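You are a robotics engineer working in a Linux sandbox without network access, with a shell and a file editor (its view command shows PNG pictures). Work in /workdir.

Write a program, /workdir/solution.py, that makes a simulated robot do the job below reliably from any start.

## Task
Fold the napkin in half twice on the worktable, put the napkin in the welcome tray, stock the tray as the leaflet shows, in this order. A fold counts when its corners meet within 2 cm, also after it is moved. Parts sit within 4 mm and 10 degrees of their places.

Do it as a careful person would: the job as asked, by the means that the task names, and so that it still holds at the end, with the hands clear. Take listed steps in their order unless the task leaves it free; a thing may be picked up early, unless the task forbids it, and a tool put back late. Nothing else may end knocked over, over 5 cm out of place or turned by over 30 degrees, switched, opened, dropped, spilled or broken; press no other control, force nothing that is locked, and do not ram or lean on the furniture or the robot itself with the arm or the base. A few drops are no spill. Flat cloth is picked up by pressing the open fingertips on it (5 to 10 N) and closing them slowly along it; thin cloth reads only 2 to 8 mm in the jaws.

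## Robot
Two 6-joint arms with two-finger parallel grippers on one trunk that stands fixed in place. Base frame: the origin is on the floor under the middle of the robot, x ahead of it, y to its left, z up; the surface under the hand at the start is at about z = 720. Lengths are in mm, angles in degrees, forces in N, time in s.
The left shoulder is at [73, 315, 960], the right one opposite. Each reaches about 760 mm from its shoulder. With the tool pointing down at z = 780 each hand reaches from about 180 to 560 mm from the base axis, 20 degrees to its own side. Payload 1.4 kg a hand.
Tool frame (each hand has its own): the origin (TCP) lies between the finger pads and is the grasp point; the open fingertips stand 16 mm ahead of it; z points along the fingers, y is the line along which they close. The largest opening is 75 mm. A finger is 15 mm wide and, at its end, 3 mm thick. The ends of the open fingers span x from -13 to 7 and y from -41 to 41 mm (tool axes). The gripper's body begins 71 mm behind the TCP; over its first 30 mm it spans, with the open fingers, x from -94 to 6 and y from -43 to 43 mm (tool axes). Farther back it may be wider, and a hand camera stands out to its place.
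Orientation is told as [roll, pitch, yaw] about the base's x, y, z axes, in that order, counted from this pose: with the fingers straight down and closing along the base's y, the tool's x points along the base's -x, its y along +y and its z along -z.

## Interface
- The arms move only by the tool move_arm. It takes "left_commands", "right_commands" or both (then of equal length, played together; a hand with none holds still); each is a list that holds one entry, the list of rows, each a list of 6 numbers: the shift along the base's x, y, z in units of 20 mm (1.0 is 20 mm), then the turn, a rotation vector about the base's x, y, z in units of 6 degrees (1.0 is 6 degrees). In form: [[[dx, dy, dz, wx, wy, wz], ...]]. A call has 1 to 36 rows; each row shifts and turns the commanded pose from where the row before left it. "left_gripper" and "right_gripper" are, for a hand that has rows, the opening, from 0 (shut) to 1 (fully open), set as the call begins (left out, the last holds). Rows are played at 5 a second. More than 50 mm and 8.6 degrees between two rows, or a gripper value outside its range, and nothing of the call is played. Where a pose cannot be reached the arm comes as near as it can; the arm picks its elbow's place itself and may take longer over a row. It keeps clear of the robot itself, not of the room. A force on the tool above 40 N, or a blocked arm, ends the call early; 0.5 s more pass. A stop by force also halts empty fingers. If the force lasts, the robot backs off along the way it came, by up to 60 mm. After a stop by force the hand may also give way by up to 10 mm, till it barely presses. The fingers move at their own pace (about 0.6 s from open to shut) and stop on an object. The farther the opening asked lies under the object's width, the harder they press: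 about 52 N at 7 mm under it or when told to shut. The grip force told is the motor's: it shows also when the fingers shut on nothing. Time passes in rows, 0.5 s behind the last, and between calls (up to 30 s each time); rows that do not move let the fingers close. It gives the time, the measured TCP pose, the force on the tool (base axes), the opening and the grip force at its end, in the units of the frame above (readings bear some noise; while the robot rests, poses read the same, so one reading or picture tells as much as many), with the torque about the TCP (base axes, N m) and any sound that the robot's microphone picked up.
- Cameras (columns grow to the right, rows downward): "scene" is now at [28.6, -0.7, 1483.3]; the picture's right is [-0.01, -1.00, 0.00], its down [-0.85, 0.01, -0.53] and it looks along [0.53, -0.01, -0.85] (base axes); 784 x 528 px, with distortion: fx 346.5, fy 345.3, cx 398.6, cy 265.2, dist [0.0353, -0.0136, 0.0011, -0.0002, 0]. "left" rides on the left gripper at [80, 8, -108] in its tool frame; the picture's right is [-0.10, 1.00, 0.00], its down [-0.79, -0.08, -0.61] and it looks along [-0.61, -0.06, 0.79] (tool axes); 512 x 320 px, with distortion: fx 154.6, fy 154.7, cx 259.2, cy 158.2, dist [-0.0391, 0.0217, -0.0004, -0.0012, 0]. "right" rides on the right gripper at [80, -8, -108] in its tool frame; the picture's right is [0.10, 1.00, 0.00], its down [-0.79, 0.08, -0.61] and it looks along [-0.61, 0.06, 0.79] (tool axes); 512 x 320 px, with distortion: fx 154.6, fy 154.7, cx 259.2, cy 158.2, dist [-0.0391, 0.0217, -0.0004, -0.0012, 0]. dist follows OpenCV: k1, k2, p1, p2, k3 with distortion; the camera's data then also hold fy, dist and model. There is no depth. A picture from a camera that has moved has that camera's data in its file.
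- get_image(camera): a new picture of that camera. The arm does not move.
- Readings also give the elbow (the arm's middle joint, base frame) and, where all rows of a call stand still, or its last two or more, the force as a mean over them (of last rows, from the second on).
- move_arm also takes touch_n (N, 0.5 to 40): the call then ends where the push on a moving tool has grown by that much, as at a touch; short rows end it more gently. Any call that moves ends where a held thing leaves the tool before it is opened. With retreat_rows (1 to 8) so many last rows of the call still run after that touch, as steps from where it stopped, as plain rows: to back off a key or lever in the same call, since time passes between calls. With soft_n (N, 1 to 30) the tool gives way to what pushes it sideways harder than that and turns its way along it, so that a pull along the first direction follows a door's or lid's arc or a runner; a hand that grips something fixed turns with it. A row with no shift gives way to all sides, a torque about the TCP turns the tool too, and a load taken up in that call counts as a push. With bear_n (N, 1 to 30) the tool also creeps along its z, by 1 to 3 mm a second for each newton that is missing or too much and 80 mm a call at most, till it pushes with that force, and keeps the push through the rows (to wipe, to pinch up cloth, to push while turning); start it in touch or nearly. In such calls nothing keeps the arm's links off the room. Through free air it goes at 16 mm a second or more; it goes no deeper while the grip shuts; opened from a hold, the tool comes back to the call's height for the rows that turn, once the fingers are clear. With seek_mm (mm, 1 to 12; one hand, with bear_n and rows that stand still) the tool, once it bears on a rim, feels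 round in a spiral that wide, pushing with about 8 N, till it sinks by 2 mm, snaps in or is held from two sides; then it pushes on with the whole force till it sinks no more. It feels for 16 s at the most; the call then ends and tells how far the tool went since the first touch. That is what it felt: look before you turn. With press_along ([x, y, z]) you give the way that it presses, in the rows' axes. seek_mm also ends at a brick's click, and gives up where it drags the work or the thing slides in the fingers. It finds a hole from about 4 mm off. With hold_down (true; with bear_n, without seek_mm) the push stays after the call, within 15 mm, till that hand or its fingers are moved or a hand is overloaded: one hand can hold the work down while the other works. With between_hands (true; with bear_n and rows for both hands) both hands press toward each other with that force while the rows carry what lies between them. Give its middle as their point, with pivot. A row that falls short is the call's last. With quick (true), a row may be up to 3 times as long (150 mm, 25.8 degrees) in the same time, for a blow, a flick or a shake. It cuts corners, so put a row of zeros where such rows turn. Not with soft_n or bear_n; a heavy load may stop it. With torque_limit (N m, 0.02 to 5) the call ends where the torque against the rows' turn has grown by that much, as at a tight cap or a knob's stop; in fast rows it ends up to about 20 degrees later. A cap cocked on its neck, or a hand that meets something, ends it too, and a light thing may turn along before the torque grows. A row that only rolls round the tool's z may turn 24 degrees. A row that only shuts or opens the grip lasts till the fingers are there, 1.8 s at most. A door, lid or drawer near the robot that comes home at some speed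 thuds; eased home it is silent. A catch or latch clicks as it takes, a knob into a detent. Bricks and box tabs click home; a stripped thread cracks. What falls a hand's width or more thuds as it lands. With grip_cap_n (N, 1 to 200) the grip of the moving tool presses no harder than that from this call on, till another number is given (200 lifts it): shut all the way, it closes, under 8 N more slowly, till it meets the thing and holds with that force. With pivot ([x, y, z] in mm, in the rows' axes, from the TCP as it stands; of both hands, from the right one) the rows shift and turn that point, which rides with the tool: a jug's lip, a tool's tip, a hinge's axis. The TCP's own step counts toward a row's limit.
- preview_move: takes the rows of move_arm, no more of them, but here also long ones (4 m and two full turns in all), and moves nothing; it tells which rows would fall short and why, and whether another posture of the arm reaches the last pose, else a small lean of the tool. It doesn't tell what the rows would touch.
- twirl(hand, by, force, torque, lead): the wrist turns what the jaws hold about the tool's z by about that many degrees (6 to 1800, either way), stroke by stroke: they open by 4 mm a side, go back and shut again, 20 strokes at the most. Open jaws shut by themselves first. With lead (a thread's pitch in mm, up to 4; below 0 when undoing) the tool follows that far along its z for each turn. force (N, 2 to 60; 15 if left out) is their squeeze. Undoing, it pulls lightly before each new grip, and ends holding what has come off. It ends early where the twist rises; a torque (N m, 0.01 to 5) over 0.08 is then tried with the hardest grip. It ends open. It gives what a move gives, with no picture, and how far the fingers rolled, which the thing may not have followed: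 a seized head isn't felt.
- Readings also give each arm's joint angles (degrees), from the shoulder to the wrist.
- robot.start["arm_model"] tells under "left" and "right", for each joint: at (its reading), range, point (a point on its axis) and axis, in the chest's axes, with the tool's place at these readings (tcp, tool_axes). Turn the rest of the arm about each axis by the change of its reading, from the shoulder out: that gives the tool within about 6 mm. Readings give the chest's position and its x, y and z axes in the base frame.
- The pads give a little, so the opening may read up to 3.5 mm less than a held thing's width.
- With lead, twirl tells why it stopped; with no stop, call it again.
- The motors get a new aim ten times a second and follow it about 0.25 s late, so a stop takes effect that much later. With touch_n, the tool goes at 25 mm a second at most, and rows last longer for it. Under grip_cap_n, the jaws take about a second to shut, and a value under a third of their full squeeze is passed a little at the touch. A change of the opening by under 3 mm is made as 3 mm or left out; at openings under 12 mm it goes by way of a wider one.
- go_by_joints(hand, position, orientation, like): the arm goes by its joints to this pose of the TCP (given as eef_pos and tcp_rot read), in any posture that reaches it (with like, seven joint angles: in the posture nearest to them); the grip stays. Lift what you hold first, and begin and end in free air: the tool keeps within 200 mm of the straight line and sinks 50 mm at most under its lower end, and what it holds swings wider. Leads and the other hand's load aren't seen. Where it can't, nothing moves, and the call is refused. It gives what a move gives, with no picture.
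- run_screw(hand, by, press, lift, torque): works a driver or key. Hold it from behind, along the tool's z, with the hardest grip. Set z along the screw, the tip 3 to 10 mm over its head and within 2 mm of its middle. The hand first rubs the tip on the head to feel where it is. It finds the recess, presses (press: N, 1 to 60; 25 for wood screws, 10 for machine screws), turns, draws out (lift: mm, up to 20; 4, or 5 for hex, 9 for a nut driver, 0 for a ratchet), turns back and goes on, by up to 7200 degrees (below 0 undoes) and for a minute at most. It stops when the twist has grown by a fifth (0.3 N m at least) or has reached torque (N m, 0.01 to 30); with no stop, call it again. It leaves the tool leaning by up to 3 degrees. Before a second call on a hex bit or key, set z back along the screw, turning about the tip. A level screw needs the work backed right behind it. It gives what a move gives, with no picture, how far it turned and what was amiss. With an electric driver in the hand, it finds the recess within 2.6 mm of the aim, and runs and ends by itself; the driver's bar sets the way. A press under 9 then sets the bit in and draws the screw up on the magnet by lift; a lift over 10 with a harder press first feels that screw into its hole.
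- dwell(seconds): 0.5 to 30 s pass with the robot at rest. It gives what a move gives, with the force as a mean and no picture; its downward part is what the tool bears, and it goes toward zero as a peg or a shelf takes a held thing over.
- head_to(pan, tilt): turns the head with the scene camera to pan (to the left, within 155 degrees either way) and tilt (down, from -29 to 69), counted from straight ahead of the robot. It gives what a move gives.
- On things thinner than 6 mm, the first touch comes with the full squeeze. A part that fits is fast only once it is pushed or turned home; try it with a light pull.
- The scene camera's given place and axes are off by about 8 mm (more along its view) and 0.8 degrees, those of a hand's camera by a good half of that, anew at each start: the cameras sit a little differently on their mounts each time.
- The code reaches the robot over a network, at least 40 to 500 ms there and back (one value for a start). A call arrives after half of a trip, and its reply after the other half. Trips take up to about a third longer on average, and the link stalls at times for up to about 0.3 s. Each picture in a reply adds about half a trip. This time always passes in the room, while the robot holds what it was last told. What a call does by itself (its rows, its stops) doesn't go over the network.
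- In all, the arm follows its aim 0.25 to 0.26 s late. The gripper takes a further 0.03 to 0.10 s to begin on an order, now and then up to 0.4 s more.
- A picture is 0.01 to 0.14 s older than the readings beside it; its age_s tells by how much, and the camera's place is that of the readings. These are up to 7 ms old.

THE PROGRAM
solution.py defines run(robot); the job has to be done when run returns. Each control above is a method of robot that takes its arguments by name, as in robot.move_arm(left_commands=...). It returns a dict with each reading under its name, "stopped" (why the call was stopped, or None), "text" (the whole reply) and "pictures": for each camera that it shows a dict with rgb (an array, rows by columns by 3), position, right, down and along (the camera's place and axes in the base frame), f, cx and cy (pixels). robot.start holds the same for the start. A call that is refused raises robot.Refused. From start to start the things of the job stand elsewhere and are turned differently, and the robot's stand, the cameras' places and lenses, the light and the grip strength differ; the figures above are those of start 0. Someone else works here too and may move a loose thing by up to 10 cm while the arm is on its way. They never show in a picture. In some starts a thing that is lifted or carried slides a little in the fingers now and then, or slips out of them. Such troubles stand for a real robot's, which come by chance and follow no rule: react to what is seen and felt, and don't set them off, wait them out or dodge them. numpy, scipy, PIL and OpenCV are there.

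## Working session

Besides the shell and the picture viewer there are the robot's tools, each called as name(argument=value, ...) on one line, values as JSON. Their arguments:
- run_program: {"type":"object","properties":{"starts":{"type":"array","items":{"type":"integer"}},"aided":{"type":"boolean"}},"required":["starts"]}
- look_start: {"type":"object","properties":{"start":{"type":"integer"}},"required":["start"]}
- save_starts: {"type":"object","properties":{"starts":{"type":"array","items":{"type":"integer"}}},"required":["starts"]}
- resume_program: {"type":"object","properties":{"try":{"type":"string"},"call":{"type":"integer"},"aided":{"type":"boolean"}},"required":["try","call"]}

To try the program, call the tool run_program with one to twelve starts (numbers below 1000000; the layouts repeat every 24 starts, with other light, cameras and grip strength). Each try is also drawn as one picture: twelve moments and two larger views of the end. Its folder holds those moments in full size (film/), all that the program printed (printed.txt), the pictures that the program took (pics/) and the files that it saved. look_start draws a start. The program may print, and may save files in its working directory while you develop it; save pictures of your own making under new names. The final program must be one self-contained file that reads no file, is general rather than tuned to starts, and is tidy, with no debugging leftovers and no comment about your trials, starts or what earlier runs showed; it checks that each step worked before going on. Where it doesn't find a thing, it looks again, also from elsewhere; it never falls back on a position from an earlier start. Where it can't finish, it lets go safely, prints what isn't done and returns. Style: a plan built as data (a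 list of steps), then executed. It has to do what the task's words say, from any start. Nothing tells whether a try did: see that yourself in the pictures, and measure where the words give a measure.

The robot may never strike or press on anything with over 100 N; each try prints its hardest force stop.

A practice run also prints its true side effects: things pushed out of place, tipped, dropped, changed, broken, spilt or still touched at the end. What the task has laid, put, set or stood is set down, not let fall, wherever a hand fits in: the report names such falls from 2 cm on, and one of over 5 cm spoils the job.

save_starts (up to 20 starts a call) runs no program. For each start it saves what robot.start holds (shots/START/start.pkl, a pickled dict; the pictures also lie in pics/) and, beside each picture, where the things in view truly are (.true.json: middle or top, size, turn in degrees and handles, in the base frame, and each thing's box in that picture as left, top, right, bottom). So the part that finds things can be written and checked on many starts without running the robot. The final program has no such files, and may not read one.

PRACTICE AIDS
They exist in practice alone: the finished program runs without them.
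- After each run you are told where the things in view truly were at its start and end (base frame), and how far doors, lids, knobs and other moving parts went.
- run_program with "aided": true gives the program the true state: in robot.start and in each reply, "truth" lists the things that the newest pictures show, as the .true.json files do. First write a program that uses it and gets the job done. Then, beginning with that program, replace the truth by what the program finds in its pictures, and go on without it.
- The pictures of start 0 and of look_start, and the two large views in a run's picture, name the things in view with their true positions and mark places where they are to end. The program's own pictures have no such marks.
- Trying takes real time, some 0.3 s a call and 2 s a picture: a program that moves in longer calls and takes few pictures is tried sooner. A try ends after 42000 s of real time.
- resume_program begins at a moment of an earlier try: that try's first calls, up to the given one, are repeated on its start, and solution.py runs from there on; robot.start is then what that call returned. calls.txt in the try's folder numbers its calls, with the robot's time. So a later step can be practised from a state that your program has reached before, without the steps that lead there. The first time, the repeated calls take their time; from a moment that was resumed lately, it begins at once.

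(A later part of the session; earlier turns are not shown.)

```bash
cd /workdir/dev; cat src/c_arms.py src/d_room.py
```

```text
# ---------------------------------------------------------------- the arms

FULL_OPENING = 75.0
TIP = 16.0
SHORT = 'a hand fell short of its way'
# A joint stops this far short of its command, held by friction.
SLACK = np.radians([0.33, 1.12, 0.88, 0.7, 0.56, 0.62])
# In small steps: how far it stops short after turning back, how far it slips on when it does not,
# and the scatter of both.
SLACK_BACK = np.radians([0.24, 1.04, 0.82, 0.62, 0.55, 0.55])
SLIP = np.radians([0.02, 0.03, 0.17, 0.14, 0.08, 0.15])
SCATTER_BACK = np.radians([0.11, 0.33, 0.28, 0.2, 0.14, 0.16])
SCATTER_ON = np.radians([0.11, 0.15, 0.2, 0.2, 0.16, 0.15])
# How far a joint gives way, in radians for a newton millimetre.
GIVE = np.radians([0.72, 0.72, 0.72, 3.0, 3.2, 3.0]) / 1000
# The outlines of the two fingertips in the right hand's picture, in pixels from their apexes,
# and where such an apex is on the tool.
TIP_OUTLINES = [np.array([[-1, 4.3], [-3.2, 4.6], [-6.8, 8.1], [-17.2, 20], [-27.7, 28], [-1.1, 28], [-0.2, 20], [-0.2, 4.6]]),
                np.array([[1.3, 4.3], [-0.5, 4.6], [-1.8, 8.3], [-3.2, 12.3], [-3.6, 28], [23.3, 28], [15.3, 20], [3.1, 4.6]])]
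TIP_APEXES = np.array([[8.4, -38.8, 17.8], [8.4, 38.8, 17.8]])
# Spheres (x, y, z, radius) in the tool's frame: a shut finger, and the rest of the hand with its camera.
FINGER = np.array([[x, r, z, r] for z, back, r in ((14, 2, 2), (7, -8, 2.3), (0, -14, 2.8), (-10, -22, 3.5), (-20, -29, 4.5),
                                                  (-32, -38, 6), (-46, -58, 8), (-60, -80, 11))
                   for x in np.linspace(back, 7 - r, int((7 - back) / (2 * r + 3)) + 2)])
HAND = np.array([[x, y, -87, 17] for x in (-78, -44, -10) for y in (-28, 0, 28)]
                + [[-44, 0, -125, 40], [-66, 0, -166, 42], [-22, 0, -166, 42], [-44, 0, -205, 45]]
                + [[25, 0, -135, 12], [55, 0, -125, 12], [86, 0, -116, 21]])


def find_tip(image, outline, expected):
    """The pixel of a fingertip's apex, dark before a bright ground, and how well it matches."""
    apex = np.array([27 if outline[:, 0].mean() < 0 else 16, 4])
    shape = np.zeros((30 * 8, 44 * 8), np.uint8)
    cv2.fillPoly(shape, [np.round((outline + apex + 0.5) * 8 - 0.5).astype(np.int32)], 255)
    shape = blur(cv2.resize(shape, (44, 30), interpolation=cv2.INTER_AREA), 0.9)
    u, v = np.round(expected - apex - 14).astype(int)
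    score = cv2.matchTemplate(-np.clip(image[v:v + 58, u:u + 72], 70, 160), shape, cv2.TM_CCOEFF_NORMED)
    _, top, _, at = cv2.minMaxLoc(cv2.resize(score, None, fx=10, fy=10, interpolation=cv2.INTER_CUBIC))
    return np.array([u, v]) + apex + (np.array(at) - 4.5) / 10, top


class Arm:
    """One arm: its readings, and what the pictures have taught about where it truly is."""

    def __init__(self, name, start):
        self.name, self.side = name, (1 if name == 'left' else -1)
        self.chain = Chain(start['arm_model'][name], np.array(start['chest position']))
        self.update(start)
        self.lag = np.zeros(6)
        camera = View(start['pictures'][name])
        p, R = self.read
        self.camera = camera.placed(R.T @ (camera.p - p), R.T @ camera.R)
        self.mount = np.zeros(3)
        self.backdrops, self.tips = [], [(None, 0.0)] * 2
        self.fixes = []
        self.weights = None
        self.hold = None

    def update(self, reply):
        roll, pitch, yaw = reply[self.name + '_tcp_rot']
        self.read = np.array(reply[self.name + '_eef_pos'], float), tool(yaw, -pitch, roll)
        q = np.radians(reply[self.name + '_joint angles'])[JOINTS]
        exact = self.chain.solve(self.read, -3)
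        self.q = exact if exact is not None and np.abs(exact - q).max() < 0.01 else q
        self.opening = reply[self.name + '_opening']
        self.squeeze = reply[self.name + '_finger_force']
        self.force = np.array(reply[self.name + '_contact_force'], float)

    def fit_mount(self, rgb):
        """Shifts the camera on the tool so that the open fingertips are where its pictures show them."""
        self.backdrops.append(rgb[..., 0].astype(np.float32))
        images = self.backdrops[-1], np.percentile(self.backdrops, 85, axis=0).astype(np.float32)
        outlines = TIP_OUTLINES if self.side < 0 else [o * [-1, 1] for o in TIP_OUTLINES[::-1]]
        for i, expected in enumerate(self.camera.project(TIP_APEXES)):
            found = [find_tip(image, outlines[i], expected) for image in images]
            self.tips[i] = max(found + [self.tips[i]], key=lambda tip: tip[1])
        if self.tip_match > 0.8:
            tips = np.array([uv for uv, _ in self.tips])
            self.mount = least_squares(lambda m: np.r_[(self.camera.moved(m).project(TIP_APEXES) - tips).ravel() / 0.3, m / 5],
                                       np.zeros(3)).x
            self.weights = None

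    @property
    def tip_match(self):
        return min(match for _, match in self.tips)

    def _features(self, pose):
        return np.concatenate([pose[0] / 220, pose[1][:, 2] / 0.9, pose[1][:, 0] / 2.0])

    def _plane(self, pose):
        return turn(np.radians(bearing(pose[0] - self.chain.base)) * Z)

    @staticmethod
    def _kernel(a, b):
        d = ((a[:, None] - b[None]) ** 2).sum(-1)
        parts = np.stack([np.ones_like(d), np.exp(-d / 2), np.exp(-d / 0.08)])
        spread = np.array([[6, 7, 0.8]] * 3 + [np.radians([3.5, 1.0, 0.12])] * 3)
        return np.tensordot(spread ** 2, parts, 1)

    def _learn(self):
        """Gaussian-process regression of the true pose's offset from the read one."""
        fixes, offsets, noise = self.fixes[-80:], [], []
        for age, (read, seen, spread) in enumerate(fixes[::-1]):
            R = seen.R @ self.camera.R.T
            lever = -R @ (self.camera.p + self.mount)
            S = self._plane(read).T
            offsets.append(np.r_[S @ (seen.p + lever - read[0]), S @ turn_of(R @ read[1].T)])
            T = np.block([[S, S @ np.cross(np.eye(3), lever).T], [np.zeros((3, 3)), S]])
            stale = np.r_[[1.0] * 3, np.radians([0.15] * 3)] * min(age, 1)
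            noise.append(np.diag(T @ spread @ T.T) * (1 if age else 0.3) + stale ** 2)
        self.places = np.array([self._features(read) for read, _, _ in fixes[::-1]])
        K = self._kernel(self.places, self.places)
        self.weights = np.array([np.linalg.solve(K[k] + np.diag(np.array(noise)[:, k]), np.array(offsets)[:, k])
                                 for k in range(6)])

    def _offset(self, read):
        if not self.fixes:
            return np.zeros(3), np.eye(3)
        if self.weights is None:
            self._learn()
        e = (self._kernel(self._features(read)[None], self.places)[:, 0] * self.weights).sum(1)
        S = self._plane(read)
        return S @ e[:3], turn(S @ e[3:])

    def to_true(self, read):
        shift, spin = self._offset(read)
        return read[0] + shift, spin @ read[1]

    def to_read(self, pose):
        read = pose
        for _ in range(3):
            shift, spin = self._offset(read)
            read = pose[0] - shift, spin.T @ pose[1]
        return read

    @property
    def pose(self):
        return self.to_true(self.read)

    def joints(self, pose, margin=3.0):
        return self.chain.solve(self.to_read(pose), margin)

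    def view_from(self, pose, view):
        return view.placed(pose[0] + pose[1] @ (self.camera.p + self.mount), pose[1] @ self.camera.R)

    def shape(self, q, opening):
        """Spheres that fill the hand and the forearm: their middles and radii."""
        read_p, read_R, P, A = self.chain.frames(q)
        p, R = self.to_true((read_p, read_R))
        fingers = FINGER + [0, opening / 2, 0, 0]
        hand = np.vstack([fingers, fingers * [1, -1, 1, 1], HAND])
        bend = P[3] + 0.73 * turn(0.24 * A[2]) @ (P[2] - P[3])
        links = [*np.linspace(P[3], bend, 5), (bend + P[2]) / 2, P[2], P[4], P[4] + 30 * unit(P[4] - P[5])]
        return np.vstack([p + hand[:, :3] @ R.T, links]), np.r_[hand[:, 3], 45, 40, 40, 40, 50, 50, 50, 36, 36]

    def own_pixels(self):
        """Where the hand shows in its camera's picture."""
        camera, fingers = self.camera.moved(self.mount), FINGER + [0, self.opening / 2, 0, 0]
        mask = np.zeros(camera.rgb.shape[:2], np.uint8)
        for spheres in (fingers, fingers * [1, -1, 1, 1], HAND[:9]):
            points = spheres[:, None, :3] + spheres[:, None, 3:] * np.vstack([np.eye(3), -np.eye(3)])
            cv2.fillConvexPoly(mask, cv2.convexHull(np.round(camera.project(points.reshape(-1, 3))).astype(np.int32)), 1)
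        return mask > 0

    def along_line(self, *poses):
        """The joints' track for straight moves through the poses."""
        track, a = [self.q], self.pose
        for b in poses:
            n = int(max(norm(b[0] - a[0]) / 20, angle_between(a[1], b[1]) / 6)) + 1
            for t in np.arange(1, n + 1) / n:
                q = self.joints(blend(a, b, t), 4.0 if t < 1 else 1.0)
                if q is not None:
                    track.extend(np.linspace(track[-1], q, int(np.abs(q - track[-1]).max() / 0.2) + 2)[1:])
            if q is None:
                raise Trouble(f'the {self.name} hand cannot reach {b[0].round()}')
            a = b
        return np.array(track)

    def along_joints(self, *stops):
        """The joints' track for even turns through the given joint angles."""
        track = [self.q]
        for q in stops:
            track.extend(np.linspace(track[-1], q, int(np.abs(q - track[-1]).max() / 0.08) + 2)[1:])
        return np.array(track)

    def effort(self, track, pace):
        """For each point of a track, the rows that it takes to get there."""
        poses = [self.chain.pose(q) for q in track]
        steps = [max(norm(b[0] - a[0]) / pace, angle_between(a[1], b[1]) / min(6.0, 0.3 * pace), 1e-6)
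                 for a, b in zip(poses, poses[1:])]
        return np.r_[0, np.cumsum(steps)]

    def commands(self, track, pressing, bear):
        """The joint commands that make the joints follow a track in spite of their friction, with the force `bear` on the way."""
        lead = self.lag if pressing else np.clip(self.lag - self.strain(track[0], bear), -1.35 * SLACK, 1.35 * SLACK)
        held, commands = track[0].copy(), [track[0] + self.lag]
        for q in track[1:]:
            moving = np.abs(q - held) > np.radians(0.04)
            way = np.sign(q - held)
            lead = np.where(moving & (way * lead < 0.7 * SLACK), way * SLACK, lead)
            held = np.where(moving, q, held)
            commands.append(np.clip(q + lead + self.strain(q, bear), self.chain.low + 0.004, self.chain.high - 0.004))
        return np.array(commands)

    def strain(self, q, force):
        """How far the joint commands must lead for the tool to push with a force."""
        if force is None:
            return 0.0
        at, _, P, A = self.chain.frames(q)
        return GIVE * (np.cross(A, at - P) @ force)

    def fine_command(self, goal, stiffness):
        """The joint command for a last small correction. Only joints that do more good than harm take part."""
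        p, R = self.to_read(goal)
        at, Rat, P, A = self.chain.frames(self.q)
        J = np.vstack([np.cross(A, at - P).T, A.T]) * stiffness[:, None]
        e = np.r_[p - at, turn_of(R @ Rat.T)] * stiffness
        choices = []
        for used in itertools.product((False, True), repeat=6):
            K = J * used
            step = np.linalg.solve(K.T @ K + 300 * np.eye(6), K.T @ e)
            onward = step * self.lag > 0.6 * SLACK_BACK * np.abs(step)
            scatter = K * np.where(onward, SCATTER_ON, SCATTER_BACK)
            choices.append((norm(e - K @ step) ** 2 + 0.7 * (scatter ** 2).sum(), step, onward))
        _, step, onward = min(choices, key=lambda c: c[0])
        way = np.sign(step)
        back = way * (SLACK_BACK + 0.5 * np.clip(way * self.lag + SLACK_BACK, -0.006, 0.002))
        lead = np.where(onward, self.lag - way * np.minimum(SLIP, 0.5 * np.abs(step)), back)
        return self.q + step + np.where(step == 0, self.lag, lead)


def resampled(track, marks, at):
    return np.array([np.interp(at, marks, column) for column in track.T]).T


def rows_between(poses):
    return np.array([np.r_[(b[0] - a[0]) / 20, np.degrees(turn_of(b[1] @ a[1].T)) / 6] for a, b in zip(poses, poses[1:])])


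class Body:
    """The robot: moves in true poses, and pictures with their true cameras."""

    def __init__(self, robot):
        self.robot = robot
        self.left, self.right = Arm('left', robot.start), Arm('right', robot.start)
        self.arms = (self.left, self.right)

    def call(self, control, **arguments):
        try:
            reply = getattr(self.robot, control)(**arguments)
        except self.robot.Refused as refusal:
            raise Trouble(f'{control} was refused: {refusal}')
        if 'left_eef_pos' in reply:
            for arm in self.arms:
                arm.update(reply)
        return reply

    def picture(self, camera):
        return View(self.call('get_image', camera=camera)['pictures'][camera])

    def play(self, tracks, pace=35.0, rest=1, grips=None, push=None, bear=None, pressing=False, loaded=False, **options):
        """Plays joint tracks together, at about `pace` mm a row. Returns why they ended early, if they did.

        The forces in `push` are built up in the rows of `rest`. With `pressing` a push that the hands already exert is kept.
        `loaded` hands may be held back by what they touch.
        """
        efforts = {arm: arm.effort(track, pace) for arm, track in tracks.items()}
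        n = int(np.ceil(1.2 * max(e[-1] for e in efforts.values())))
        t = np.linspace(0, 1, n + 1)
        t = np.r_[t - 0.1 * np.sin(2 * np.pi * t) * min(1, 6 / n), np.ones(rest)]
        paths = {arm: resampled(track, efforts[arm], t * efforts[arm][-1]) for arm, track in tracks.items()}
        commands = {arm: arm.commands(path, pressing, bear) for arm, path in paths.items()}
        if push is not None:
            for arm, c in commands.items():
                c[-rest:] += np.linspace(0, 1, rest + 1)[1:, None] * arm.strain(tracks[arm][-1], push[arm])
        while True:
            rows = {arm: rows_between([arm.chain.pose(q) for q in c]) for arm, c in commands.items()}
            too_long = np.flatnonzero(np.any([(np.linalg.norm(r[:, :3], axis=1) > 2.4) | (np.linalg.norm(r[:, 3:], axis=1) > 1.4)
                                              for r in rows.values()], axis=0))
            if not len(too_long):
                break
            commands = {arm: np.insert(c, too_long + 1, (c[too_long] + c[too_long + 1]) / 2, axis=0) for arm, c in commands.items()}
        count = len(next(iter(rows.values())))
        for part in np.array_split(np.arange(count), (count + 35) // 36):
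            arguments = {arm.name + '_commands': [r[part].tolist()] for arm, r in rows.items()}
            arguments.update({arm.name + '_gripper': float(np.clip(g / FULL_OPENING, 0, 1)) for arm, g in (grips or {}).items() if arm in tracks})
            reply = self.call('move_arm', **arguments, **options)
            if reply['stopped'] or 'out of reach' in reply['text']:
                for arm in tracks:
                    arm.lag = np.zeros(6)
                return reply['stopped'] or SHORT
        for arm in tracks:
            arm.lag = commands[arm][-1] - arm.q
            if not pressing and not loaded and bear is None:
                steps = np.diff(paths[arm][max(n - 4, 0):n + 1], axis=0)
                last = steps.sum(0)
                sure = (np.abs(last) > np.radians(1.0)) & (np.abs(steps).sum(0) < 1.01 * np.abs(last))
                give = np.radians(0.3)
                middle, half = np.where(sure, np.sign(last) * SLACK, 0), np.where(sure, give, SLACK + give)
                arm.lag = np.clip(arm.lag, middle - half, middle + half)
        return None

    def follow(self, tracks, **options):
        """Plays joint tracks that have to run to about their end."""
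        why = self.play(tracks, **options)
        if why and (why != SHORT or any(norm(arm.chain.pose(track[-1])[0] - arm.read[0]) > 25 for arm, track in tracks.items())):
            raise Trouble(why)

    def move(self, ways, **options):
        """Straight moves through poses, for one arm or both."""
        self.follow({arm: arm.along_line(*poses) for arm, poses in ways.items()}, **options)

    def settle(self, goals, within=1.0, rounds=4, upright=0.5, degrees=1.5):
        """Small moves until the hands are at their goals. `upright` weighs errors in height."""
        stiffness = np.r_[1, 1, upright, [np.degrees(within / degrees)] * 3]
        for _ in range(rounds):
            errors = {arm: np.r_[goal[0] - arm.pose[0], turn_of(goal[1] @ arm.pose[1].T)] * stiffness
                      for arm, goal in goals.items()}
            commands = {arm: arm.fine_command(goals[arm], stiffness) for arm, e in errors.items()
                        if max(norm(e[:3]), norm(e[3:])) > within}
            arguments = {}
            for arm, command in commands.items():
                path = np.linspace(arm.q + arm.lag, command, 3)
                if np.abs(path[-1] - path[0]).max() > 1e-4:
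                    rows = rows_between([arm.chain.pose(q) for q in path[[0, 1, 2, 2]]])
                    arguments[arm.name + '_commands'] = [rows.tolist()]
            if not arguments:
                return
            stopped = self.call('move_arm', **arguments)['stopped']
            for arm, command in commands.items():
                arm.lag = np.zeros(6) if stopped else np.clip(command - arm.q, -2 * SLACK, 2 * SLACK)

    def grip(self, openings, rows=2, **options):
        arguments = {}
        for arm, opening in openings.items():
            arguments[arm.name + '_commands'] = [[[0.0] * 6] * rows]
            arguments[arm.name + '_gripper'] = float(np.clip(opening / FULL_OPENING, 0, 1))
        return self.call('move_arm', **arguments, **options)

    def bear_down(self, arm, force, rows, **options):
        """Lets a hand sink till it pushes with a force."""
        reply = self.call('move_arm', **{arm.name + '_commands': [[[0.0] * 6] * rows]}, bear_n=force, press_along=[0, 0, -1], **options)
        arm.lag = np.zeros(6)
        return reply

    def look(self, arm, table, covered):
        """A hand's picture with its true camera. Its match with the map teaches the arm where it is."""
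        given = self.picture(arm.name)
        R = given.R @ arm.camera.R.T
        read = given.p - R @ arm.camera.p, R
        if arm.opening > FULL_OPENING - 0.5 and len(arm.backdrops) < 16:
            arm.fit_mount(given.rgb)
        guess = arm.view_from(arm.to_true(read), given)
        settled = len(arm.fixes) > 2
        view, fit, spread = table.locate(guess, covered, not arm.fixes)
        if arm.fixes and fit < 0.6 and not settled:
            view, fit, spread = table.locate(guess, covered, True)
        close = norm(view.p - guess.p) < 25 and angle_between(view.R, guess.R) < 3
        self.last_fit = fit, view, guess, spread
        if fit > 0.62 and (close or not settled or fit > 0.8):
            arm.fixes.append((read, view, spread * (0.3 / (1.1 - fit)) ** -2))
            arm.weights = None
        return arm.view_from(arm.to_true(read), given)
# ---------------------------------------------------------------- solids and clearances


@dataclass
class Solid:
    """A box, or a cylinder along its own z."""
    centre: np.ndarray
    axes: np.ndarray
    half: np.ndarray
    round: bool = False

    def distance(self, points):
        c = np.abs((points - self.centre) @ self.axes)
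        d = np.stack([np.hypot(c[..., 0], c[..., 1]), c[..., 2]], -1) - self.half[1:] if self.round else c - self.half
        return np.linalg.norm(np.maximum(d, 0), axis=-1) + np.minimum(d.max(-1), 0)

    def corners(self):
        return self.centre + (np.array(list(itertools.product((-1, 1), repeat=3))) * self.half) @ self.axes.T


def block(low, high):
    return Solid((np.array(low) + high) / 2, np.eye(3), (np.array(high) - low) / 2)


def furniture(table):
    """The robot's platform and the cabinets beside the table."""
    (near, right), (_, left) = table.low, table.high
    return [block([-300, -430, 600], [186, 430, 872]),
            block([near + 280, left, 600], [1500, 1500, 865]), block([near + 280, -1500, 600], [1500, right, 865])]


def clearance(spheres, solids):
    middles, radii = spheres
    return min([(solid.distance(middles) - radii).min() for solid in solids], default=1e3)


def gap_between(a, b):
    return (np.linalg.norm(a[0][:, None] - b[0][None], axis=-1) - a[1][:, None] - b[1][None]).min()


def hidden(eye, table, solids):
    """The cells of the map that solids hide from a point above."""
    mask = np.zeros(table.known.shape, np.uint8)
    for solid in solids:
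        d = np.minimum(solid.corners() - eye, [np.inf, np.inf, -20])
        cells = ((eye + d * (TABLE_Z - eye[2]) / d[:, 2:])[:, :2] - table.low) / CELL
        cv2.fillConvexPoly(mask, cv2.convexHull(np.round(cells[:, ::-1]).astype(np.int32)), 1)
    return mask > 0
```

```bash
cd /workdir/dev; cat src/e_models.py
```

```text
# ---------------------------------------------------------------- finding rigid things in pictures

# Colours against the table's wood: the logarithms of red over green, of green over blue and of the light,
# then how much each of them varies.
COLOURS = {
    'wood': (0.00, 0.00, -0.10, 0.05, 0.06, 0.30), 'peg': (0.04, -0.04, -0.12, 0.05, 0.06, 0.24),
    'rack': (0.21, 0.17, -0.15, 0.05, 0.07, 0.25), 'felt': (-0.16, -0.28, -0.30, 0.04, 0.05, 0.18),
    'paper': (-0.19, -0.32, 0.25, 0.05, 0.05, 0.18), 'label': (-0.12, -0.21, 0.05, 0.06, 0.07, 0.22),
    'brown': (0.19, -0.06, -0.50, 0.08, 0.08, 0.18), 'crimson': (0.42, -0.15, -0.78, 0.20, 0.10, 0.24),
    'red': (0.88, -0.20, -0.58, 0.20, 0.10, 0.22), 'orange': (0.42, 0.58, -0.22, 0.11, 0.28, 0.20),
    'amber': (0.08, 0.55, -0.25, 0.09, 0.32, 0.22), 'yellow': (0.01, 0.92, 0.00, 0.05, 0.26, 0.18),
    'brass': (0.09, 0.48, -0.62, 0.10, 0.28, 0.22), 'green': (-0.55, 0.06, -0.82, 0.18, 0.12, 0.28),
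    'pewter': (-0.13, -0.23, -0.48, 0.08, 0.11, 0.30), 'hollow': (-0.19, -0.32, -1.25, 0.06, 0.07, 0.38)}


def tints(rgb):
    L = logs(rgb)
    return np.dstack([L[..., 0] - L[..., 1], L[..., 1] - L[..., 2], L[..., :2].mean(-1)])


class Votes:
    """How much each pixel of a view speaks for a colour rather than for the wood, or for what lies within `around` pixels."""

    def __init__(self, view, table, around=0, ignored=None, felt=False):
        points = table.points[::4, ::4][table.known[::4, ::4]]
        uv = view.project(points)
        wood = sample(tints(view.rgb), uv[view.shows(uv) & ((points - view.p) @ view.R[:, 2] > 20)])
        wood = np.median(wood[wood[:, 1] > 0.2], axis=0)
        self.view, self.tints, self.maps = view, tints(view.rgb) - wood, {}
        self.ground = 0.03 + 0.5 * self.density(*np.split(np.array(COLOURS['wood']), 2))
        if around:
            nearby = tints(cv2.medianBlur(view.rgb, 2 * int(around) + 1)) - wood
            self.ground += 0.5 * self.density(nearby - [0, 0, 0.1], np.array([0.04, 0.05, 0.22]))
        self.ground += 0.5 * felt * self.density(*np.split(np.array(COLOURS['felt']), 2))
        self.counts = np.ones(self.ground.shape, np.float32) if ignored is None else 1 - ignored.astype(np.float32)

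    def density(self, mean, spread):
        gaps = (self.tints - mean) / spread
        gaps[..., 0] *= np.where((gaps[..., 0] < 0) & (self.view.rgb[..., 0] > 245), 0.4, 1)
        return (1 + (gaps ** 2).sum(-1) / 5) ** -4 / (15 * spread.prod())

    def __getitem__(self, colour):
        if colour.startswith('not '):
            return -self[colour[4:]]
        if colour not in self.maps:
            ratio = self.density(*np.split(np.array(COLOURS[colour]), 2)) / self.ground
            self.maps[colour] = np.pad((self.counts * np.tanh(np.log(ratio) / 3))[1:-1, 1:-1].astype(np.float32), 1)
        return self.maps[colour]

    def borders(self):
        """For eight directions, how clearly the colour changes in that direction at each pixel."""
        image = blur(self.view.rgb, 0.8)
        slopes = [(g - 0.6 * g.mean(-1, keepdims=True)) / np.sqrt(image.mean(-1, keepdims=True) + 20) for g in np.gradient(image, axis=(1, 0))]
        sizes = np.array([np.linalg.norm(math.cos(a) * slopes[0] + math.sin(a) * slopes[1], axis=-1) for a in np.arange(8) * np.pi / 8])
        return (np.tanh(np.maximum(sizes - 0.7 * np.roll(sizes, 4, axis=0), 0) / 0.5) - 0.3).astype(np.float32) * self.counts

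    def outlines(self, edges, places, R):
        """How well edges, turned by `R`, fit at each of some places."""
        a, b = (self.view.project(places.mean(0) + points @ R.T) for points in (edges[:, 0], edges[:, 0] + edges[:, 1]))
        ways = np.round(np.arctan2(*(b - a).T[::-1]) * 8 / np.pi + 4).astype(int) % 8
        uv, long = self.view.project(places[:, None] + edges[:, 0] @ R.T), np.linalg.norm(b - a, axis=1)
        return sum(sample(self.borders[way], uv[:, ways == way]) @ long[ways == way] for way in set(ways)) / np.percentile(long, 90)

    def without(self, pixels):
        """The votes with these pixels, which are explained, counting against everything."""
        rest = copy.copy(self)
        rest.maps = {colour: np.where(np.pad(pixels[1:-1, 1:-1], 1), np.minimum(votes, -0.1), votes) for colour, votes in self.maps.items()}
        rest.borders = np.where(shrink(pixels, 1), -0.3, self.borders).astype(np.float32)
        return rest

    def scores(self, skin, places, R):
        """How well a skin, turned by `R`, fits at each of some places: the area that it explains less the area that it does not."""
        uv = self.view.project(places[:, None] + skin.points @ R.T)
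        areas = np.maximum(skin.normals @ R.T @ unit(self.view.p - places.mean(0)), 0)
        return sum(sample(self[colour], uv[:, own]) @ areas[own] for colour in set(skin.colours) for own in [skin.colours == colour])

    def peaks(self, colours, points, size, count):
        """The points of a level grid, a CELL apart, round which all the colours gather most."""
        uv = self.view.project(points)
        near = np.prod([ndimage.gaussian_filter(np.maximum(sample(self[colour], uv), 0) ** 2, size / CELL, mode='constant') + 0.01
                        for colour in colours], axis=0)
        tops = near == ndimage.maximum_filter(near, int(2 * size / CELL) + 1)
        return points[tops][np.argsort(-near[tops])[:count]]

    def search(self, model, posed, middle, reach, step, yaws, edge_width=0.0):
        """The best score and pose of a model within `reach` of `middle`. `posed(places, yaw)` gives its origins and its axes.

        Its edges count like strips `edge_width` wide.
        """
        def best(places, yaw, grain):
            origins, R = posed(places, yaw)
            eye = (self.view.p - origins.mean(0)) @ R
            scores = self.scores(model.skin(eye, grain), origins, R)
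            if edge_width:
                scores += edge_width * grain * self.outlines(model.edges(eye, grain), origins, R)
            return scores.max(), places[scores.argmax()], yaw, (origins[scores.argmax()], R)

        def grid(reach, step):
            return np.array([[x, y, 0] for x, y in itertools.product(np.arange(-reach, reach + 0.01, step), repeat=2)])

        tries = sorted((best(middle + grid(reach, step), yaw, step) for yaw in yaws), key=lambda t: -t[0])[:3]
        spin = abs(yaws[1] - yaws[0]) if len(yaws) > 1 else 0
        for shrunk in (2, 4):
            tries = [max((best(place + grid(2 * step / shrunk, step / shrunk), yaw + change, step * 0.6)
                          for change in {-spin / shrunk, 0, spin / shrunk}), key=lambda t: t[0]) for _, place, yaw, _ in tries]
        return max(((score, pose) for score, _, _, pose in tries), key=lambda t: t[0])


@dataclass
class Skin:
    """Samples of a surface: their points, their normals scaled by their areas, and their colours."""
    points: np.ndarray
    normals: np.ndarray
    colours: np.ndarray


def joined(skins):
    return Skin(*map(np.concatenate, zip(*(vars(skin).values() for skin in skins))))


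def patch(outline, origin, a, b, colour, step):
    """A flat polygon whose outline is given along the axes `a` and `b`."""
    outline = np.array(outline, np.float32)
    low, high = outline.min(0), outline.max(0)
    counts = np.ceil((high - low) / step)
    grid = [(i, j) for i, j in itertools.product(*(l + (np.arange(n) + 0.5) * (h - l) / n for l, h, n in zip(low, high, counts)))
            if cv2.pointPolygonTest(outline, (i, j), False) >= 0]
    area = cv2.contourArea(outline) / len(grid)
    return Skin(origin + np.array(grid) @ [a, b], np.tile(area * np.cross(a, b), (len(grid), 1)), np.full(len(grid), colour, object))


def rectangle(left, right, low, high):
    return [(left, low), (right, low), (right, high), (left, high)]


def circle(radius, step):
    """Unit vectors round the z axis, a step apart at this radius."""
    a = np.linspace(0, 2 * np.pi, max(int(2 * np.pi * radius / step), 3), endpoint=False)
    return np.c_[np.cos(a), np.sin(a), 0 * a]


def strokes(corners, step):
    """Points on a closed chain of straight lines, and the lines' directions there."""
    lines = [(a + t * (b - a), unit(b - a)) for a, b in zip(corners, np.roll(corners, -1, axis=0))
             for n in [int(np.ceil(norm(b - a) / step))] for t in (np.arange(n) + 0.5) / n]
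    return np.array(lines)


@dataclass(eq=False)
class Kind:
    """A part's shape above the middle of its foot: a turned profile of (height, radius, colour up to there),
    and perhaps a slab (outline in x and z, thickness, colour). Lying, its foot is at `rest` = (height, tilt).

    It can be taken by its `grips`, the best first: (height, width, the hand's yaw, or None for end to end).
    """
    name: str
    profile: list
    rest: tuple
    grips: list
    slab: tuple = None
    squeeze: float = 25.0

    @property
    def widest(self):
        return max(r for _, r, _ in self.profile)

    @property
    def height(self):
        return max([self.profile[-1][0]] + [z for _, z in self.slab[0]] if self.slab else [self.profile[-1][0]])

    @property
    def colours(self):
        return {colour for _, _, colour in self.profile + [self.slab] * bool(self.slab)} - {'peg'}

    def radius(self, z):
        return np.interp(z, *np.array([(z, r) for z, r, _ in self.profile]).T, left=-1, right=-1)

    def contains(self, points):
        inside = np.hypot(points[..., 0], points[..., 1]) < self.radius(points[..., 2]) - 0.3
        if self.slab:
            mask = cv2.fillPoly(np.zeros((400, 400), np.uint8), [np.round((np.array(self.slab[0]) + [50, 0]) * 4).astype(np.int32)], 1)
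            cells = np.clip(np.round((points[..., ::2] + [50, 0]) * 4), 0, 399).astype(int)
            inside |= shrink(mask, 2)[cells[..., 1], cells[..., 0]] & (np.abs(points[..., 1]) < self.slab[1] / 2 - 0.3)
        return inside

    def unhidden(self, points, eye):
        ways = (eye - points) / np.linalg.norm(eye - points, axis=-1, keepdims=True)
        return ~self.contains(points + np.geomspace(1.5, 60, 14)[:, None, None] * ways).any(0)

    @functools.cache
    def whole_skin(self, step):
        pieces = []
        for (z0, r0, _), (z1, r1, colour) in itertools.pairwise(self.profile):
            long = math.hypot(z1 - z0, r1 - r0)
            n = max(round(long / step), 1)
            for t in (np.arange(n) + 0.5) / n:
                r = r0 + t * (r1 - r0)
                ways = circle(r, step)
                normals = ((z1 - z0) * ways - (r1 - r0) * Z) * 2 * np.pi * r / len(ways) / n
                pieces.append(Skin(r * ways + (z0 + t * (z1 - z0)) * Z, normals, np.full(len(ways), colour, object)))
        if self.slab:
            outline, thick, colour = self.slab
            pieces += [patch(outline, -side * thick / 2 * Y, side * X, Z, colour, step) for side in (-1, 1)]
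            for a, b in itertools.pairwise(np.array(outline + outline[:1]) @ [X, Z]):
                pieces.append(patch(rectangle(-thick / 2, thick / 2, 0, norm(b - a)), a, Y, unit(b - a), colour, step))
        return joined(pieces)

    def skin(self, eye, step):
        """What is seen of it from a point."""
        whole = self.whole_skin(step)
        seen = (((eye - whole.points) * whole.normals).sum(1) > 0) & self.unhidden(whole.points, eye)
        return Skin(whole.points[seen], whole.normals[seen], whole.colours[seen])

    def edges(self, eye, step=2.0):
        """Points on the rims, borders and outlines that are seen from a point, and their directions."""
        edges = []
        for (z0, r0, below), (z1, r1, above) in itertools.pairwise(self.profile):
            ways = circle(r0, step)
            if r0 > 0 and (below != above or z0 == z1 or z0 == 0):
                edges += zip(r0 * ways + z0 * Z, np.cross(Z, ways))
            cosine = (r0 + (r1 - r0) / (z1 - z0) * (eye[2] - z0)) / math.hypot(*eye[:2]) if z1 > z0 + 3 else 1
            for side in (-1, 1) if abs(cosine) < 1 else ():
                way = heading(bearing(eye) + side * np.degrees(np.arccos(cosine)))
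                line = strokes(np.array([r0 * way + z0 * Z, r1 * way + z1 * Z]), step)
                edges += list(line[:len(line) // 2])
        for side in (-1, 1) if self.slab else ():
            edges += list(strokes(np.array(self.slab[0]) @ [X, Z] + side * self.slab[1] / 2 * Y, step))
        edges = np.array(edges)
        return edges[self.unhidden(edges[:, 0], eye)]


def jar(name, jam, lid):
    return Kind(name, [(0, 0, jam), (0, 19.3, jam), (13.5, 20, jam), (31, 20, 'label'), (36, 20, jam), (48, 20, lid), (48, 0, lid)],
                (20, 90), [(36, 40, 0), (14, 40, 0), (24, 48, None)])


LOBE = [(0, 26), (14, 38), (18.5, 44), (19, 51), (15.5, 57.5), (9, 60), (3, 58), (0, 55.5)]
FLASK = Kind('flask', [(0, 0, 'brown'), (0, 19.5, 'brown'), (29, 20, 'brown'), (64.5, 20, 'label'), (78, 19.7, 'brown'), (94, 9.3, 'brown'),
                       (112, 9.3, 'brown'), (112, 10, 'red'), (122, 10, 'red'), (122, 0, 'red')], (20, 90), [(66, 40, 0), (48, 40, 0), (20, 40, 0)])
CRANBERRY = jar('cranberry jar', 'crimson', 'red')
APRICOT = jar('apricot jar', 'orange', 'orange')
HONEY = jar('honey jar', 'amber', 'yellow')
CUP = Kind('cup', [(0, 0, 'pewter'), (0, 14.3, 'pewter'), (44, 17.9, 'pewter'), (44, 16.5, 'pewter'), (44, 0, 'hollow')],
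           (14.5, 86), [(33, 35, 0), (14, 32, 0)], squeeze=18.0)
BELL = Kind('bell', [(0, 0, 'brass'), (0, 15.7, 'brass'), (24, 15.6, 'brass'), (40, 9.3, 'brass'), (40, 0, 'brass')], (16, 90),
            [(50, 6, 0), (25, 31, 90), (25, 31, 0), (25, 31, 45), (25, 31, 135)], (rectangle(-8.2, 8.2, 40, 55.7), 6.0, 'green'))
HEART = Kind('heart', [(0, 0, 'peg'), (0, 11, 'peg'), (22, 11, 'peg'), (22, 0, 'peg')], (14.5, 99),
             [(46, 9, 0), (48, 38, 90), (12, 22, 90)], (LOBE + [(-x, z) for x, z in LOBE[-2:0:-1]], 9.0, 'red'))


def nudged(pose, step):
    return pose[0] + step[:3], turn(step[3:]) @ pose[1]


def fit_edges(view, edges, pose, spread, axes=np.eye(3), reaches=(4, 3, 2.5, 2, 1.5, 1.5), hidden_by=None):
    """Moves a thing till its edges lie on those of a picture. `spread` is how far it may be from `pose`, in mm and
    degrees along and about `axes`. Returns the pose and the share of the edges that are found."""
    image, frame = blur(view.rgb, 0.6), np.kron(np.eye(2), axes)
    scale, step = np.r_[spread[:3], np.radians(spread[3:])], np.zeros(6)

    def pixels(step, points=edges[:, 0]):
        p, R = nudged(pose, frame @ (step * scale))
        return view.project(p + points @ R.T)

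    for reach in reaches:
        uv = pixels(step)
        along = pixels(step, edges[:, 0] + edges[:, 1]) - uv
        long = np.linalg.norm(along, axis=1) + 1e-6
        across = along[:, ::-1] * [1, -1] / long[:, None]
        s = np.arange(-reach - 1, reach + 1.1, 0.25)
        colours = np.mean([sample(image, (uv + k * along / long[:, None])[:, None] + s[:, None] * across[:, None]) for k in (-1, 0, 1)], axis=0)
        slope = np.gradient(colours, 0.25, axis=1)
        slope = np.linalg.norm(slope - 0.6 * slope.mean(-1, keepdims=True), axis=-1)
        slope = ndimage.gaussian_filter1d(slope, 1.5, axis=1) / np.sqrt(colours.mean((1, 2)) + 20)[:, None]
        peaks = (slope >= ndimage.maximum_filter1d(slope, 5, axis=1)) * (np.abs(s) <= reach)
        best = (peaks * np.sqrt(slope) * np.exp(-(s / reach) ** 2)).argmax(1).clip(1, len(s) - 2)
        a, b, c = (slope[np.arange(len(uv)), best + k] for k in (-1, 0, 1))
        gap = s[best] + 0.125 * np.clip((c - a) / np.maximum(2 * b - a - c, 1e-6), -1, 1)
        usable = view.shows(uv, 4) & (True if hidden_by is None else sample(hidden_by.astype(np.float32), uv) < 0.5)
        clear = np.clip(b / 0.4 - 0.25, 0, 1) * peaks.any(1) * usable
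        J = np.array([((pixels(step + 0.01 * d) - uv) * across).sum(1) / 0.01 for d in np.eye(6)]).T
        change = np.zeros(6)
        for _ in range(4):
            w = clear * long / (1 + ((gap - J @ change) / (0.3 * reach)) ** 2)
            change = np.linalg.solve(J.T * w @ J + np.eye(6), J.T @ (w * gap) - step)
        step += change
    found = (clear * long * (np.abs(gap - J @ change) < 0.7)).sum() / max((long * usable).sum(), 1)
    return nudged(pose, frame @ (step * scale)), found
```

```bash
cd /workdir/dev; cat src/f_things.py
```

```text
# ---------------------------------------------------------------- the things on the table

TRAY_HALF = np.array([114.0, 178.0])
RIM = 8.0
RIM_Z = 748.0
BED_Z = 726.0
BED_LONG = 214.0
RACK_Z = 737.5
RACK_START = RIM + BED_LONG - TRAY_HALF[1]
# The rack's pockets, row by row from its outer edge: x, y and radius in the tray's axes.
POCKETS = [(-82.5, 145.3, 21.4), (-27.5, 145.3, 21.4), (27.5, 145.3, 21.4), (82.5, 145.3, 21.4),
           (-82.1, 77.2, 16.4), (-27.0, 77.2, 17.4), (29.0, 77.2, 12.4), (82.1, 77.2, 16.4)]
BOARD_HALF = np.array([85.0, 150.0])
BOARD_Z = 729.0
EDGE_WIDTH = 6.0
# A part's score in a head picture from which on it is surely there.
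SURE = 500.0
LEAFLET_SIZE = (420.0, 297.0)
LEAFLET_UP = np.array([0.0, 0.5, 0.866])


@dataclass
class Flat:
    """A thing that stands flat on the table, with its middle and its turn."""
    centre: np.ndarray
    yaw: float
    fit: float = 1.0

    @property
    def axes(self):
        return turn(np.radians(self.yaw) * Z)

    @property
    def pose(self):
        return flat(self.centre), self.axes

    def at(self, x, y, z):
        return at_height(self.centre + self.axes @ [x, y, 0], z)

    def box(self, left, right, low, high, top):
        return Solid(self.at((left + right) / 2, (low + high) / 2, (TABLE_Z + top) / 2), self.axes,
                     np.array([right - left, high - low, top - TABLE_Z]) / 2)

    def fitted(self, view, hidden_by):
        edges = self.edges((view.p - self.pose[0]) @ self.axes)
        pose, fit = fit_edges(view, edges, self.pose, np.array([5, 5, 0.1, 0.01, 0.01, 2]), reaches=(3, 2, 1.5, 1.5), hidden_by=hidden_by)
        return type(self)(pose[0], bearing(pose[1][:, 0]), fit)

    @classmethod
    def find(cls, votes, table, known, hidden_by):
        """The thing in a head picture. Where it is `known` and no other place fits clearly better, it stays."""
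        def posed(places, yaw):
            R = turn(np.radians(yaw) * Z)
            return places * [1, 1, 0] - R @ flat(cls.KEY), R

        still = known and known.fitted(votes.view, hidden_by)
        if known and still.fit > 0.8 * known.fit:
            return replace(still, fit=known.fit)
        middle = votes.peaks([cls.COLOUR], table.points + (cls.KEY[2] - TABLE_Z) * Z, 0.8 * cls.REACH, 1)[0]
        poses = [votes.search(cls, posed, middle, cls.REACH, 12, yaws)[1] for yaws in cls.YAWS]
        best = max((cls(p, bearing(R[:, 0])).fitted(votes.view, hidden_by) for p, R in poses), key=lambda thing: thing.fit)
        if known:
            return best if best.fit > max(still.fit + 0.15, 0.45) else known
        if best.fit < 0.45:
            raise Trouble(f'the {cls.__name__.lower()} is not seen')
        return best


class Tray(Flat):
    """The welcome tray. In its own axes x runs along the rack's rows and y points to the rack."""
    COLOUR, KEY, REACH = 'rack', np.array([0, (RACK_START + TRAY_HALF[1]) / 2, RACK_Z]), 60
    YAWS = range(0, 180, 10), range(180, 360, 10)
    RACK = rectangle(-TRAY_HALF[0], TRAY_HALF[0], RACK_START, TRAY_HALF[1])

    @classmethod
    @functools.cache
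    def whole_skin(cls, step):
        skin = patch(cls.RACK, RACK_Z * Z, X, Y, 'rack', step / 2)
        for x, y, r in POCKETS:
            skin.normals[np.hypot(*(skin.points[:, :2] - [x, y]).T) < r - 3] *= 0
            skin.colours[np.hypot(*(skin.points[:, :2] - [x, y]).T) < r - 3] = 'wood'
        return skin

    @classmethod
    def skin(cls, eye, step):
        return cls.whole_skin(step)

    @classmethod
    def edges(cls, eye, step=3.0):
        """The rack's outline and the rims of its pockets as seen from a point: where a wall shows, its foot instead."""
        lines = strokes(np.array(cls.RACK) @ [X, Y] + RACK_Z * Z, 2 * step)
        lines = np.concatenate([lines, np.cross(lines[:, 1], Z)[:, None]], axis=1)
        ways = np.vstack([circle(r, step) for _, _, r in POCKETS])
        middles = np.array([(x, y, RACK_Z, r) for x, y, r in POCKETS for _ in circle(r, step)])
        rims = np.stack([middles[:, :3] + middles[:, 3:] * ways, np.cross(Z, ways), -ways], axis=1)
        edges = np.vstack([lines, rims])
        return edges[((eye - edges[:, 0]) * edges[:, 2]).sum(1) < 0.1 * np.linalg.norm(eye - edges[:, 0], axis=1), :2]

    @property
    def bed(self):
        return self.at(0, RACK_START - BED_LONG / 2, BED_Z)

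    @property
    def rack(self):
        """The pose of the middle of the rack's top."""
        return self.at(*self.KEY), self.axes

    @property
    def hull(self):
        return self.box(*np.outer(TRAY_HALF, (-1, 1)).ravel(), RIM_Z)

    def rack_seen(self, view, guess, hidden_by, shifts=(0,)):
        """The rack's pose near a guess as a hand's picture shows it, and how well it fits."""
        edges = self.edges((view.p - guess[0]) @ guess[1] + self.KEY) - [self.KEY, 0 * Z]
        return max((fit_edges(view, edges, shifted(guess, flat(shift)), np.array([5, 5, 3, 1, 1, 3]), reaches=(5, 4, 3, 2, 1.5, 1.5), hidden_by=hidden_by)
                    for shift in itertools.product(shifts, repeat=2)), key=lambda fit: fit[1])

    @classmethod
    def seat(cls, rack, pocket):
        """The pose of a part that sits in a pocket."""
        return rack[0] + rack[1] @ (at_height(POCKETS[pocket], BED_Z) - cls.KEY), rack[1]

    def floor(self, points):
        x, y, _ = np.moveaxis((points - self.centre) @ self.axes, -1, 0)
        return np.where((np.abs(x) < TRAY_HALF[0]) & (np.abs(y) < TRAY_HALF[1]), np.where(y > RACK_START, RACK_Z, BED_Z + 7), TABLE_Z)

    def solids(self):
        w, h = TRAY_HALF
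        return [self.box(-w, RIM - w, -h, RACK_START, RIM_Z), self.box(w - RIM, w, -h, RACK_START, RIM_Z),
                self.box(-w, w, -h, RIM - h, RIM_Z), self.box(-w, w, RACK_START, h, RACK_Z)]


class Board(Flat):
    """The pantry board on which the parts wait."""
    COLOUR, KEY, REACH = 'felt', BOARD_Z * Z, 84
    YAWS = [range(-180, 0, 10)]
    FELT = rectangle(*np.outer(BOARD_HALF - 6, (-1, 1)).ravel())

    @classmethod
    @functools.cache
    def whole_skin(cls, step):
        return patch(cls.FELT, BOARD_Z * Z, X, Y, 'felt', step)

    @classmethod
    def skin(cls, eye, step):
        return cls.whole_skin(step)

    @classmethod
    def edges(cls, eye):
        return strokes(np.array(cls.FELT) @ [X, Y] + BOARD_Z * Z, 6)

    def floor(self, points):
        """The height on which things stand at these points."""
        return np.where((np.abs(((points - self.centre) @ self.axes)[..., :2]) < BOARD_HALF + 8).all(-1), BOARD_Z, TABLE_Z)

    def solids(self):
        return [self.box(*np.outer(BOARD_HALF, (-1, 1)).ravel(), BOARD_Z)]


class Leaflet(Flat):
    """The leaflet, which leans back from its lower edge."""
    COLOUR, KEY, REACH = 'paper', (TABLE_Z + 4) * Z + LEAFLET_SIZE[1] / 2 * LEAFLET_UP, 156
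    YAWS = [range(-130, -49, 8)]
    SHEET = rectangle(*np.outer(LEAFLET_SIZE, (-0.5, 0.5)).ravel())

    @classmethod
    @functools.cache
    def whole_skin(cls, step):
        w, h = np.array(LEAFLET_SIZE) / 2
        strips = [(-w, w, -h, 40 - h, 'paper'), (-w, 40 - w, 40 - h, h, 'paper'), (w - 40, w, 40 - h, h, 'paper'), (-w, w, -h - 40, -h, 'not paper'),
                  (-w - 40, -w, -h, h, 'not paper'), (w, w + 40, -h, h, 'not paper')]
        return joined(patch(rectangle(*box), cls.KEY, X, LEAFLET_UP, colour, step) for *box, colour in strips)

    @classmethod
    def skin(cls, eye, step):
        return cls.whole_skin(step)

    @classmethod
    def edges(cls, eye):
        return strokes(np.array(cls.SHEET) @ [X, LEAFLET_UP] + cls.KEY, 10)

    def solids(self):
        back = np.cross(LEAFLET_UP, X)
        return [Solid(self.at(*(self.KEY + 20 * back)), self.axes @ np.array([X, LEAFLET_UP, -back]).T, np.r_[LEAFLET_SIZE, 40] / 2)]


@dataclass(eq=False)
class Part:
    """A part with the pose of its foot."""
    kind: Kind
    pose: tuple
    fit: float = 1.0
    score: float = 0.0

    @property
    def middle(self):
        return self.pose[0] + self.pose[1][:, 2] * self.kind.height / 2

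    @property
    def lying(self):
        return bool(self.pose[1][2, 2] < 0.7)

    def solids(self):
        (p, R), (top, _, _), radius = self.pose, self.kind.profile[-1], self.kind.widest
        solids = [Solid(p + R[:, 2] * top / 2, R, np.array([radius, radius, top / 2]), True)]
        if self.kind.slab:
            half = np.array([np.max(self.kind.slab[0], axis=0)[0], self.kind.slab[1] / 2, (self.kind.height - top) / 2])
            solids.append(Solid(p + R[:, 2] * (top + half[2]), R, half))
        return solids

    def seen_from(self, view):
        return (view.p - self.pose[0]) @ self.pose[1]

    def pixels(self, view):
        points = self.pose[0] + self.kind.whole_skin(3.0).points @ self.pose[1].T
        return cv2.fillConvexPoly(np.zeros(view.rgb.shape[:2], np.uint8), cv2.convexHull(np.round(view.project(points)).astype(np.int32)), 1) > 0

    def fitted(self, view, spread, **options):
        pose, fit = fit_edges(view, self.kind.edges(self.seen_from(view)), self.pose, spread, **options)
        return replace(self, pose=pose, fit=fit)

    def scored(self, votes):
        eye, placed = self.seen_from(votes.view), (self.pose[0][None], self.pose[1])
        score = votes.scores(self.kind.skin(eye, 3.0), *placed) + 3.0 * EDGE_WIDTH * votes.outlines(self.kind.edges(eye, 3.0), *placed)
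        return replace(self, score=score[0] * self.fit)


def resting(kind, lying, floor):
    """For a search: the poses of a part that stands or lies with its middle over given places."""
    def posed(places, yaw):
        R = turn(np.radians(yaw) * Z) @ turn(np.radians(lying * kind.rest[1]) * X)
        return places * [1, 1, 0] - flat(R[:, 2]) * kind.height / 2 + (floor(places) + lying * kind.rest[0])[:, None] * Z, R
    return posed


def sightings(votes, kind, middle, floor, reach, step):
    """A part near a point, once standing and once lying."""
    view, found = votes.view, []
    for lying, yaws in ((False, range(0, 180, 30) if kind.slab else [0]), (True, range(0, 360, 20))):
        start = flat(view.on_plane(view.project(middle), floor(middle) + (kind.rest[0] if lying else kind.height / 2)))
        part = Part(kind, votes.search(kind, resting(kind, lying, floor), start, reach, step, yaws, EDGE_WIDTH)[1])
        found.append(part.fitted(view, np.array([2, 2, 0.1, 0.1, 0.1, 3]), reaches=(1.5, 1.5)).scored(votes))
    return found


def close_sighting(votes, expected, floor, hand):
    """A part near where it is expected in a hand's picture, in which the pixels `hand` are hidden."""
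    view, kind, found = votes.view, expected.kind, []
    for part in sightings(votes, kind, expected.middle, floor, 20, 4) + [expected]:
        middle, (_, R) = part.middle, part.pose
        tries = [part.pose]
        if part.lying:
            spins = [turn(np.radians(a) * Z) for a in (-20, 20, 160, 180, 200)]
            tries += [resting(kind, True, floor)(middle[None], bearing((spin @ R)[:, 0])) for spin in spins]
        for p, R in tries:
            guess = Part(kind, (p.ravel(), R))
            for spread in ([4, 4, 0.5, 1, 1, 10], [2, 2, 2, 4, 4, 4]):
                guess = guess.fitted(view, np.array(spread), reaches=(4, 3, 2, 1.5), hidden_by=hand)
                found.append(guess.scored(votes))
    return max(found, key=lambda part: part.score * part.fit ** 2 * (1 - 0.5 * part.pose[1][2, 2] * math.hypot(*part.pose[1][2, :2])))


def silhouette(view, solids):
    """The pixels that solids cover."""
    mask = np.zeros(view.rgb.shape[:2], np.uint8)
    for solid in solids:
        cv2.fillConvexPoly(mask, cv2.convexHull(np.round(view.project(solid.corners())).astype(np.int32)), 1)
    return mask > 0


def find_parts(votes, table, floor, kinds, known):
    """The best sighting for each of the kinds in a head picture, so that no two claim the same spot.

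    A kind is searched for unless its `known` parts still show where they were.
    """
    points = table.points[:300, 20:-10] + [-20, 0, 26]
    choices = [replace(part, score=part.fitted(votes.view, np.array([2, 2, 0.1, 0.1, 0.1, 3]), reaches=(1.5, 1.5)).scored(votes).score)
               for part in known]
    for kind in dict.fromkeys(kinds):
        if sum(part.kind is kind and part.score > SURE for part in choices) < kinds.count(kind):
            for peak in votes.peaks(kind.colours, points, 6 + kind.height / 6, 3 + 3 * kinds.count(kind)):
                choices += sightings(votes, kind, peak, floor, 6 * (2 + kind.height // 40), 6)
    found, wanted = [], list(kinds)
    while wanted:
        choices = [part for part in choices if part.kind in wanted]
        if not choices:
            break
        best = max(choices, key=lambda part: part.score)
        found.append(best)
        wanted.remove(best.kind)
        votes = votes.without(best.pixels(votes.view))
        choices = [part.scored(votes) if norm(part.middle - best.middle) < 130 else part for part in choices]
    return found
```

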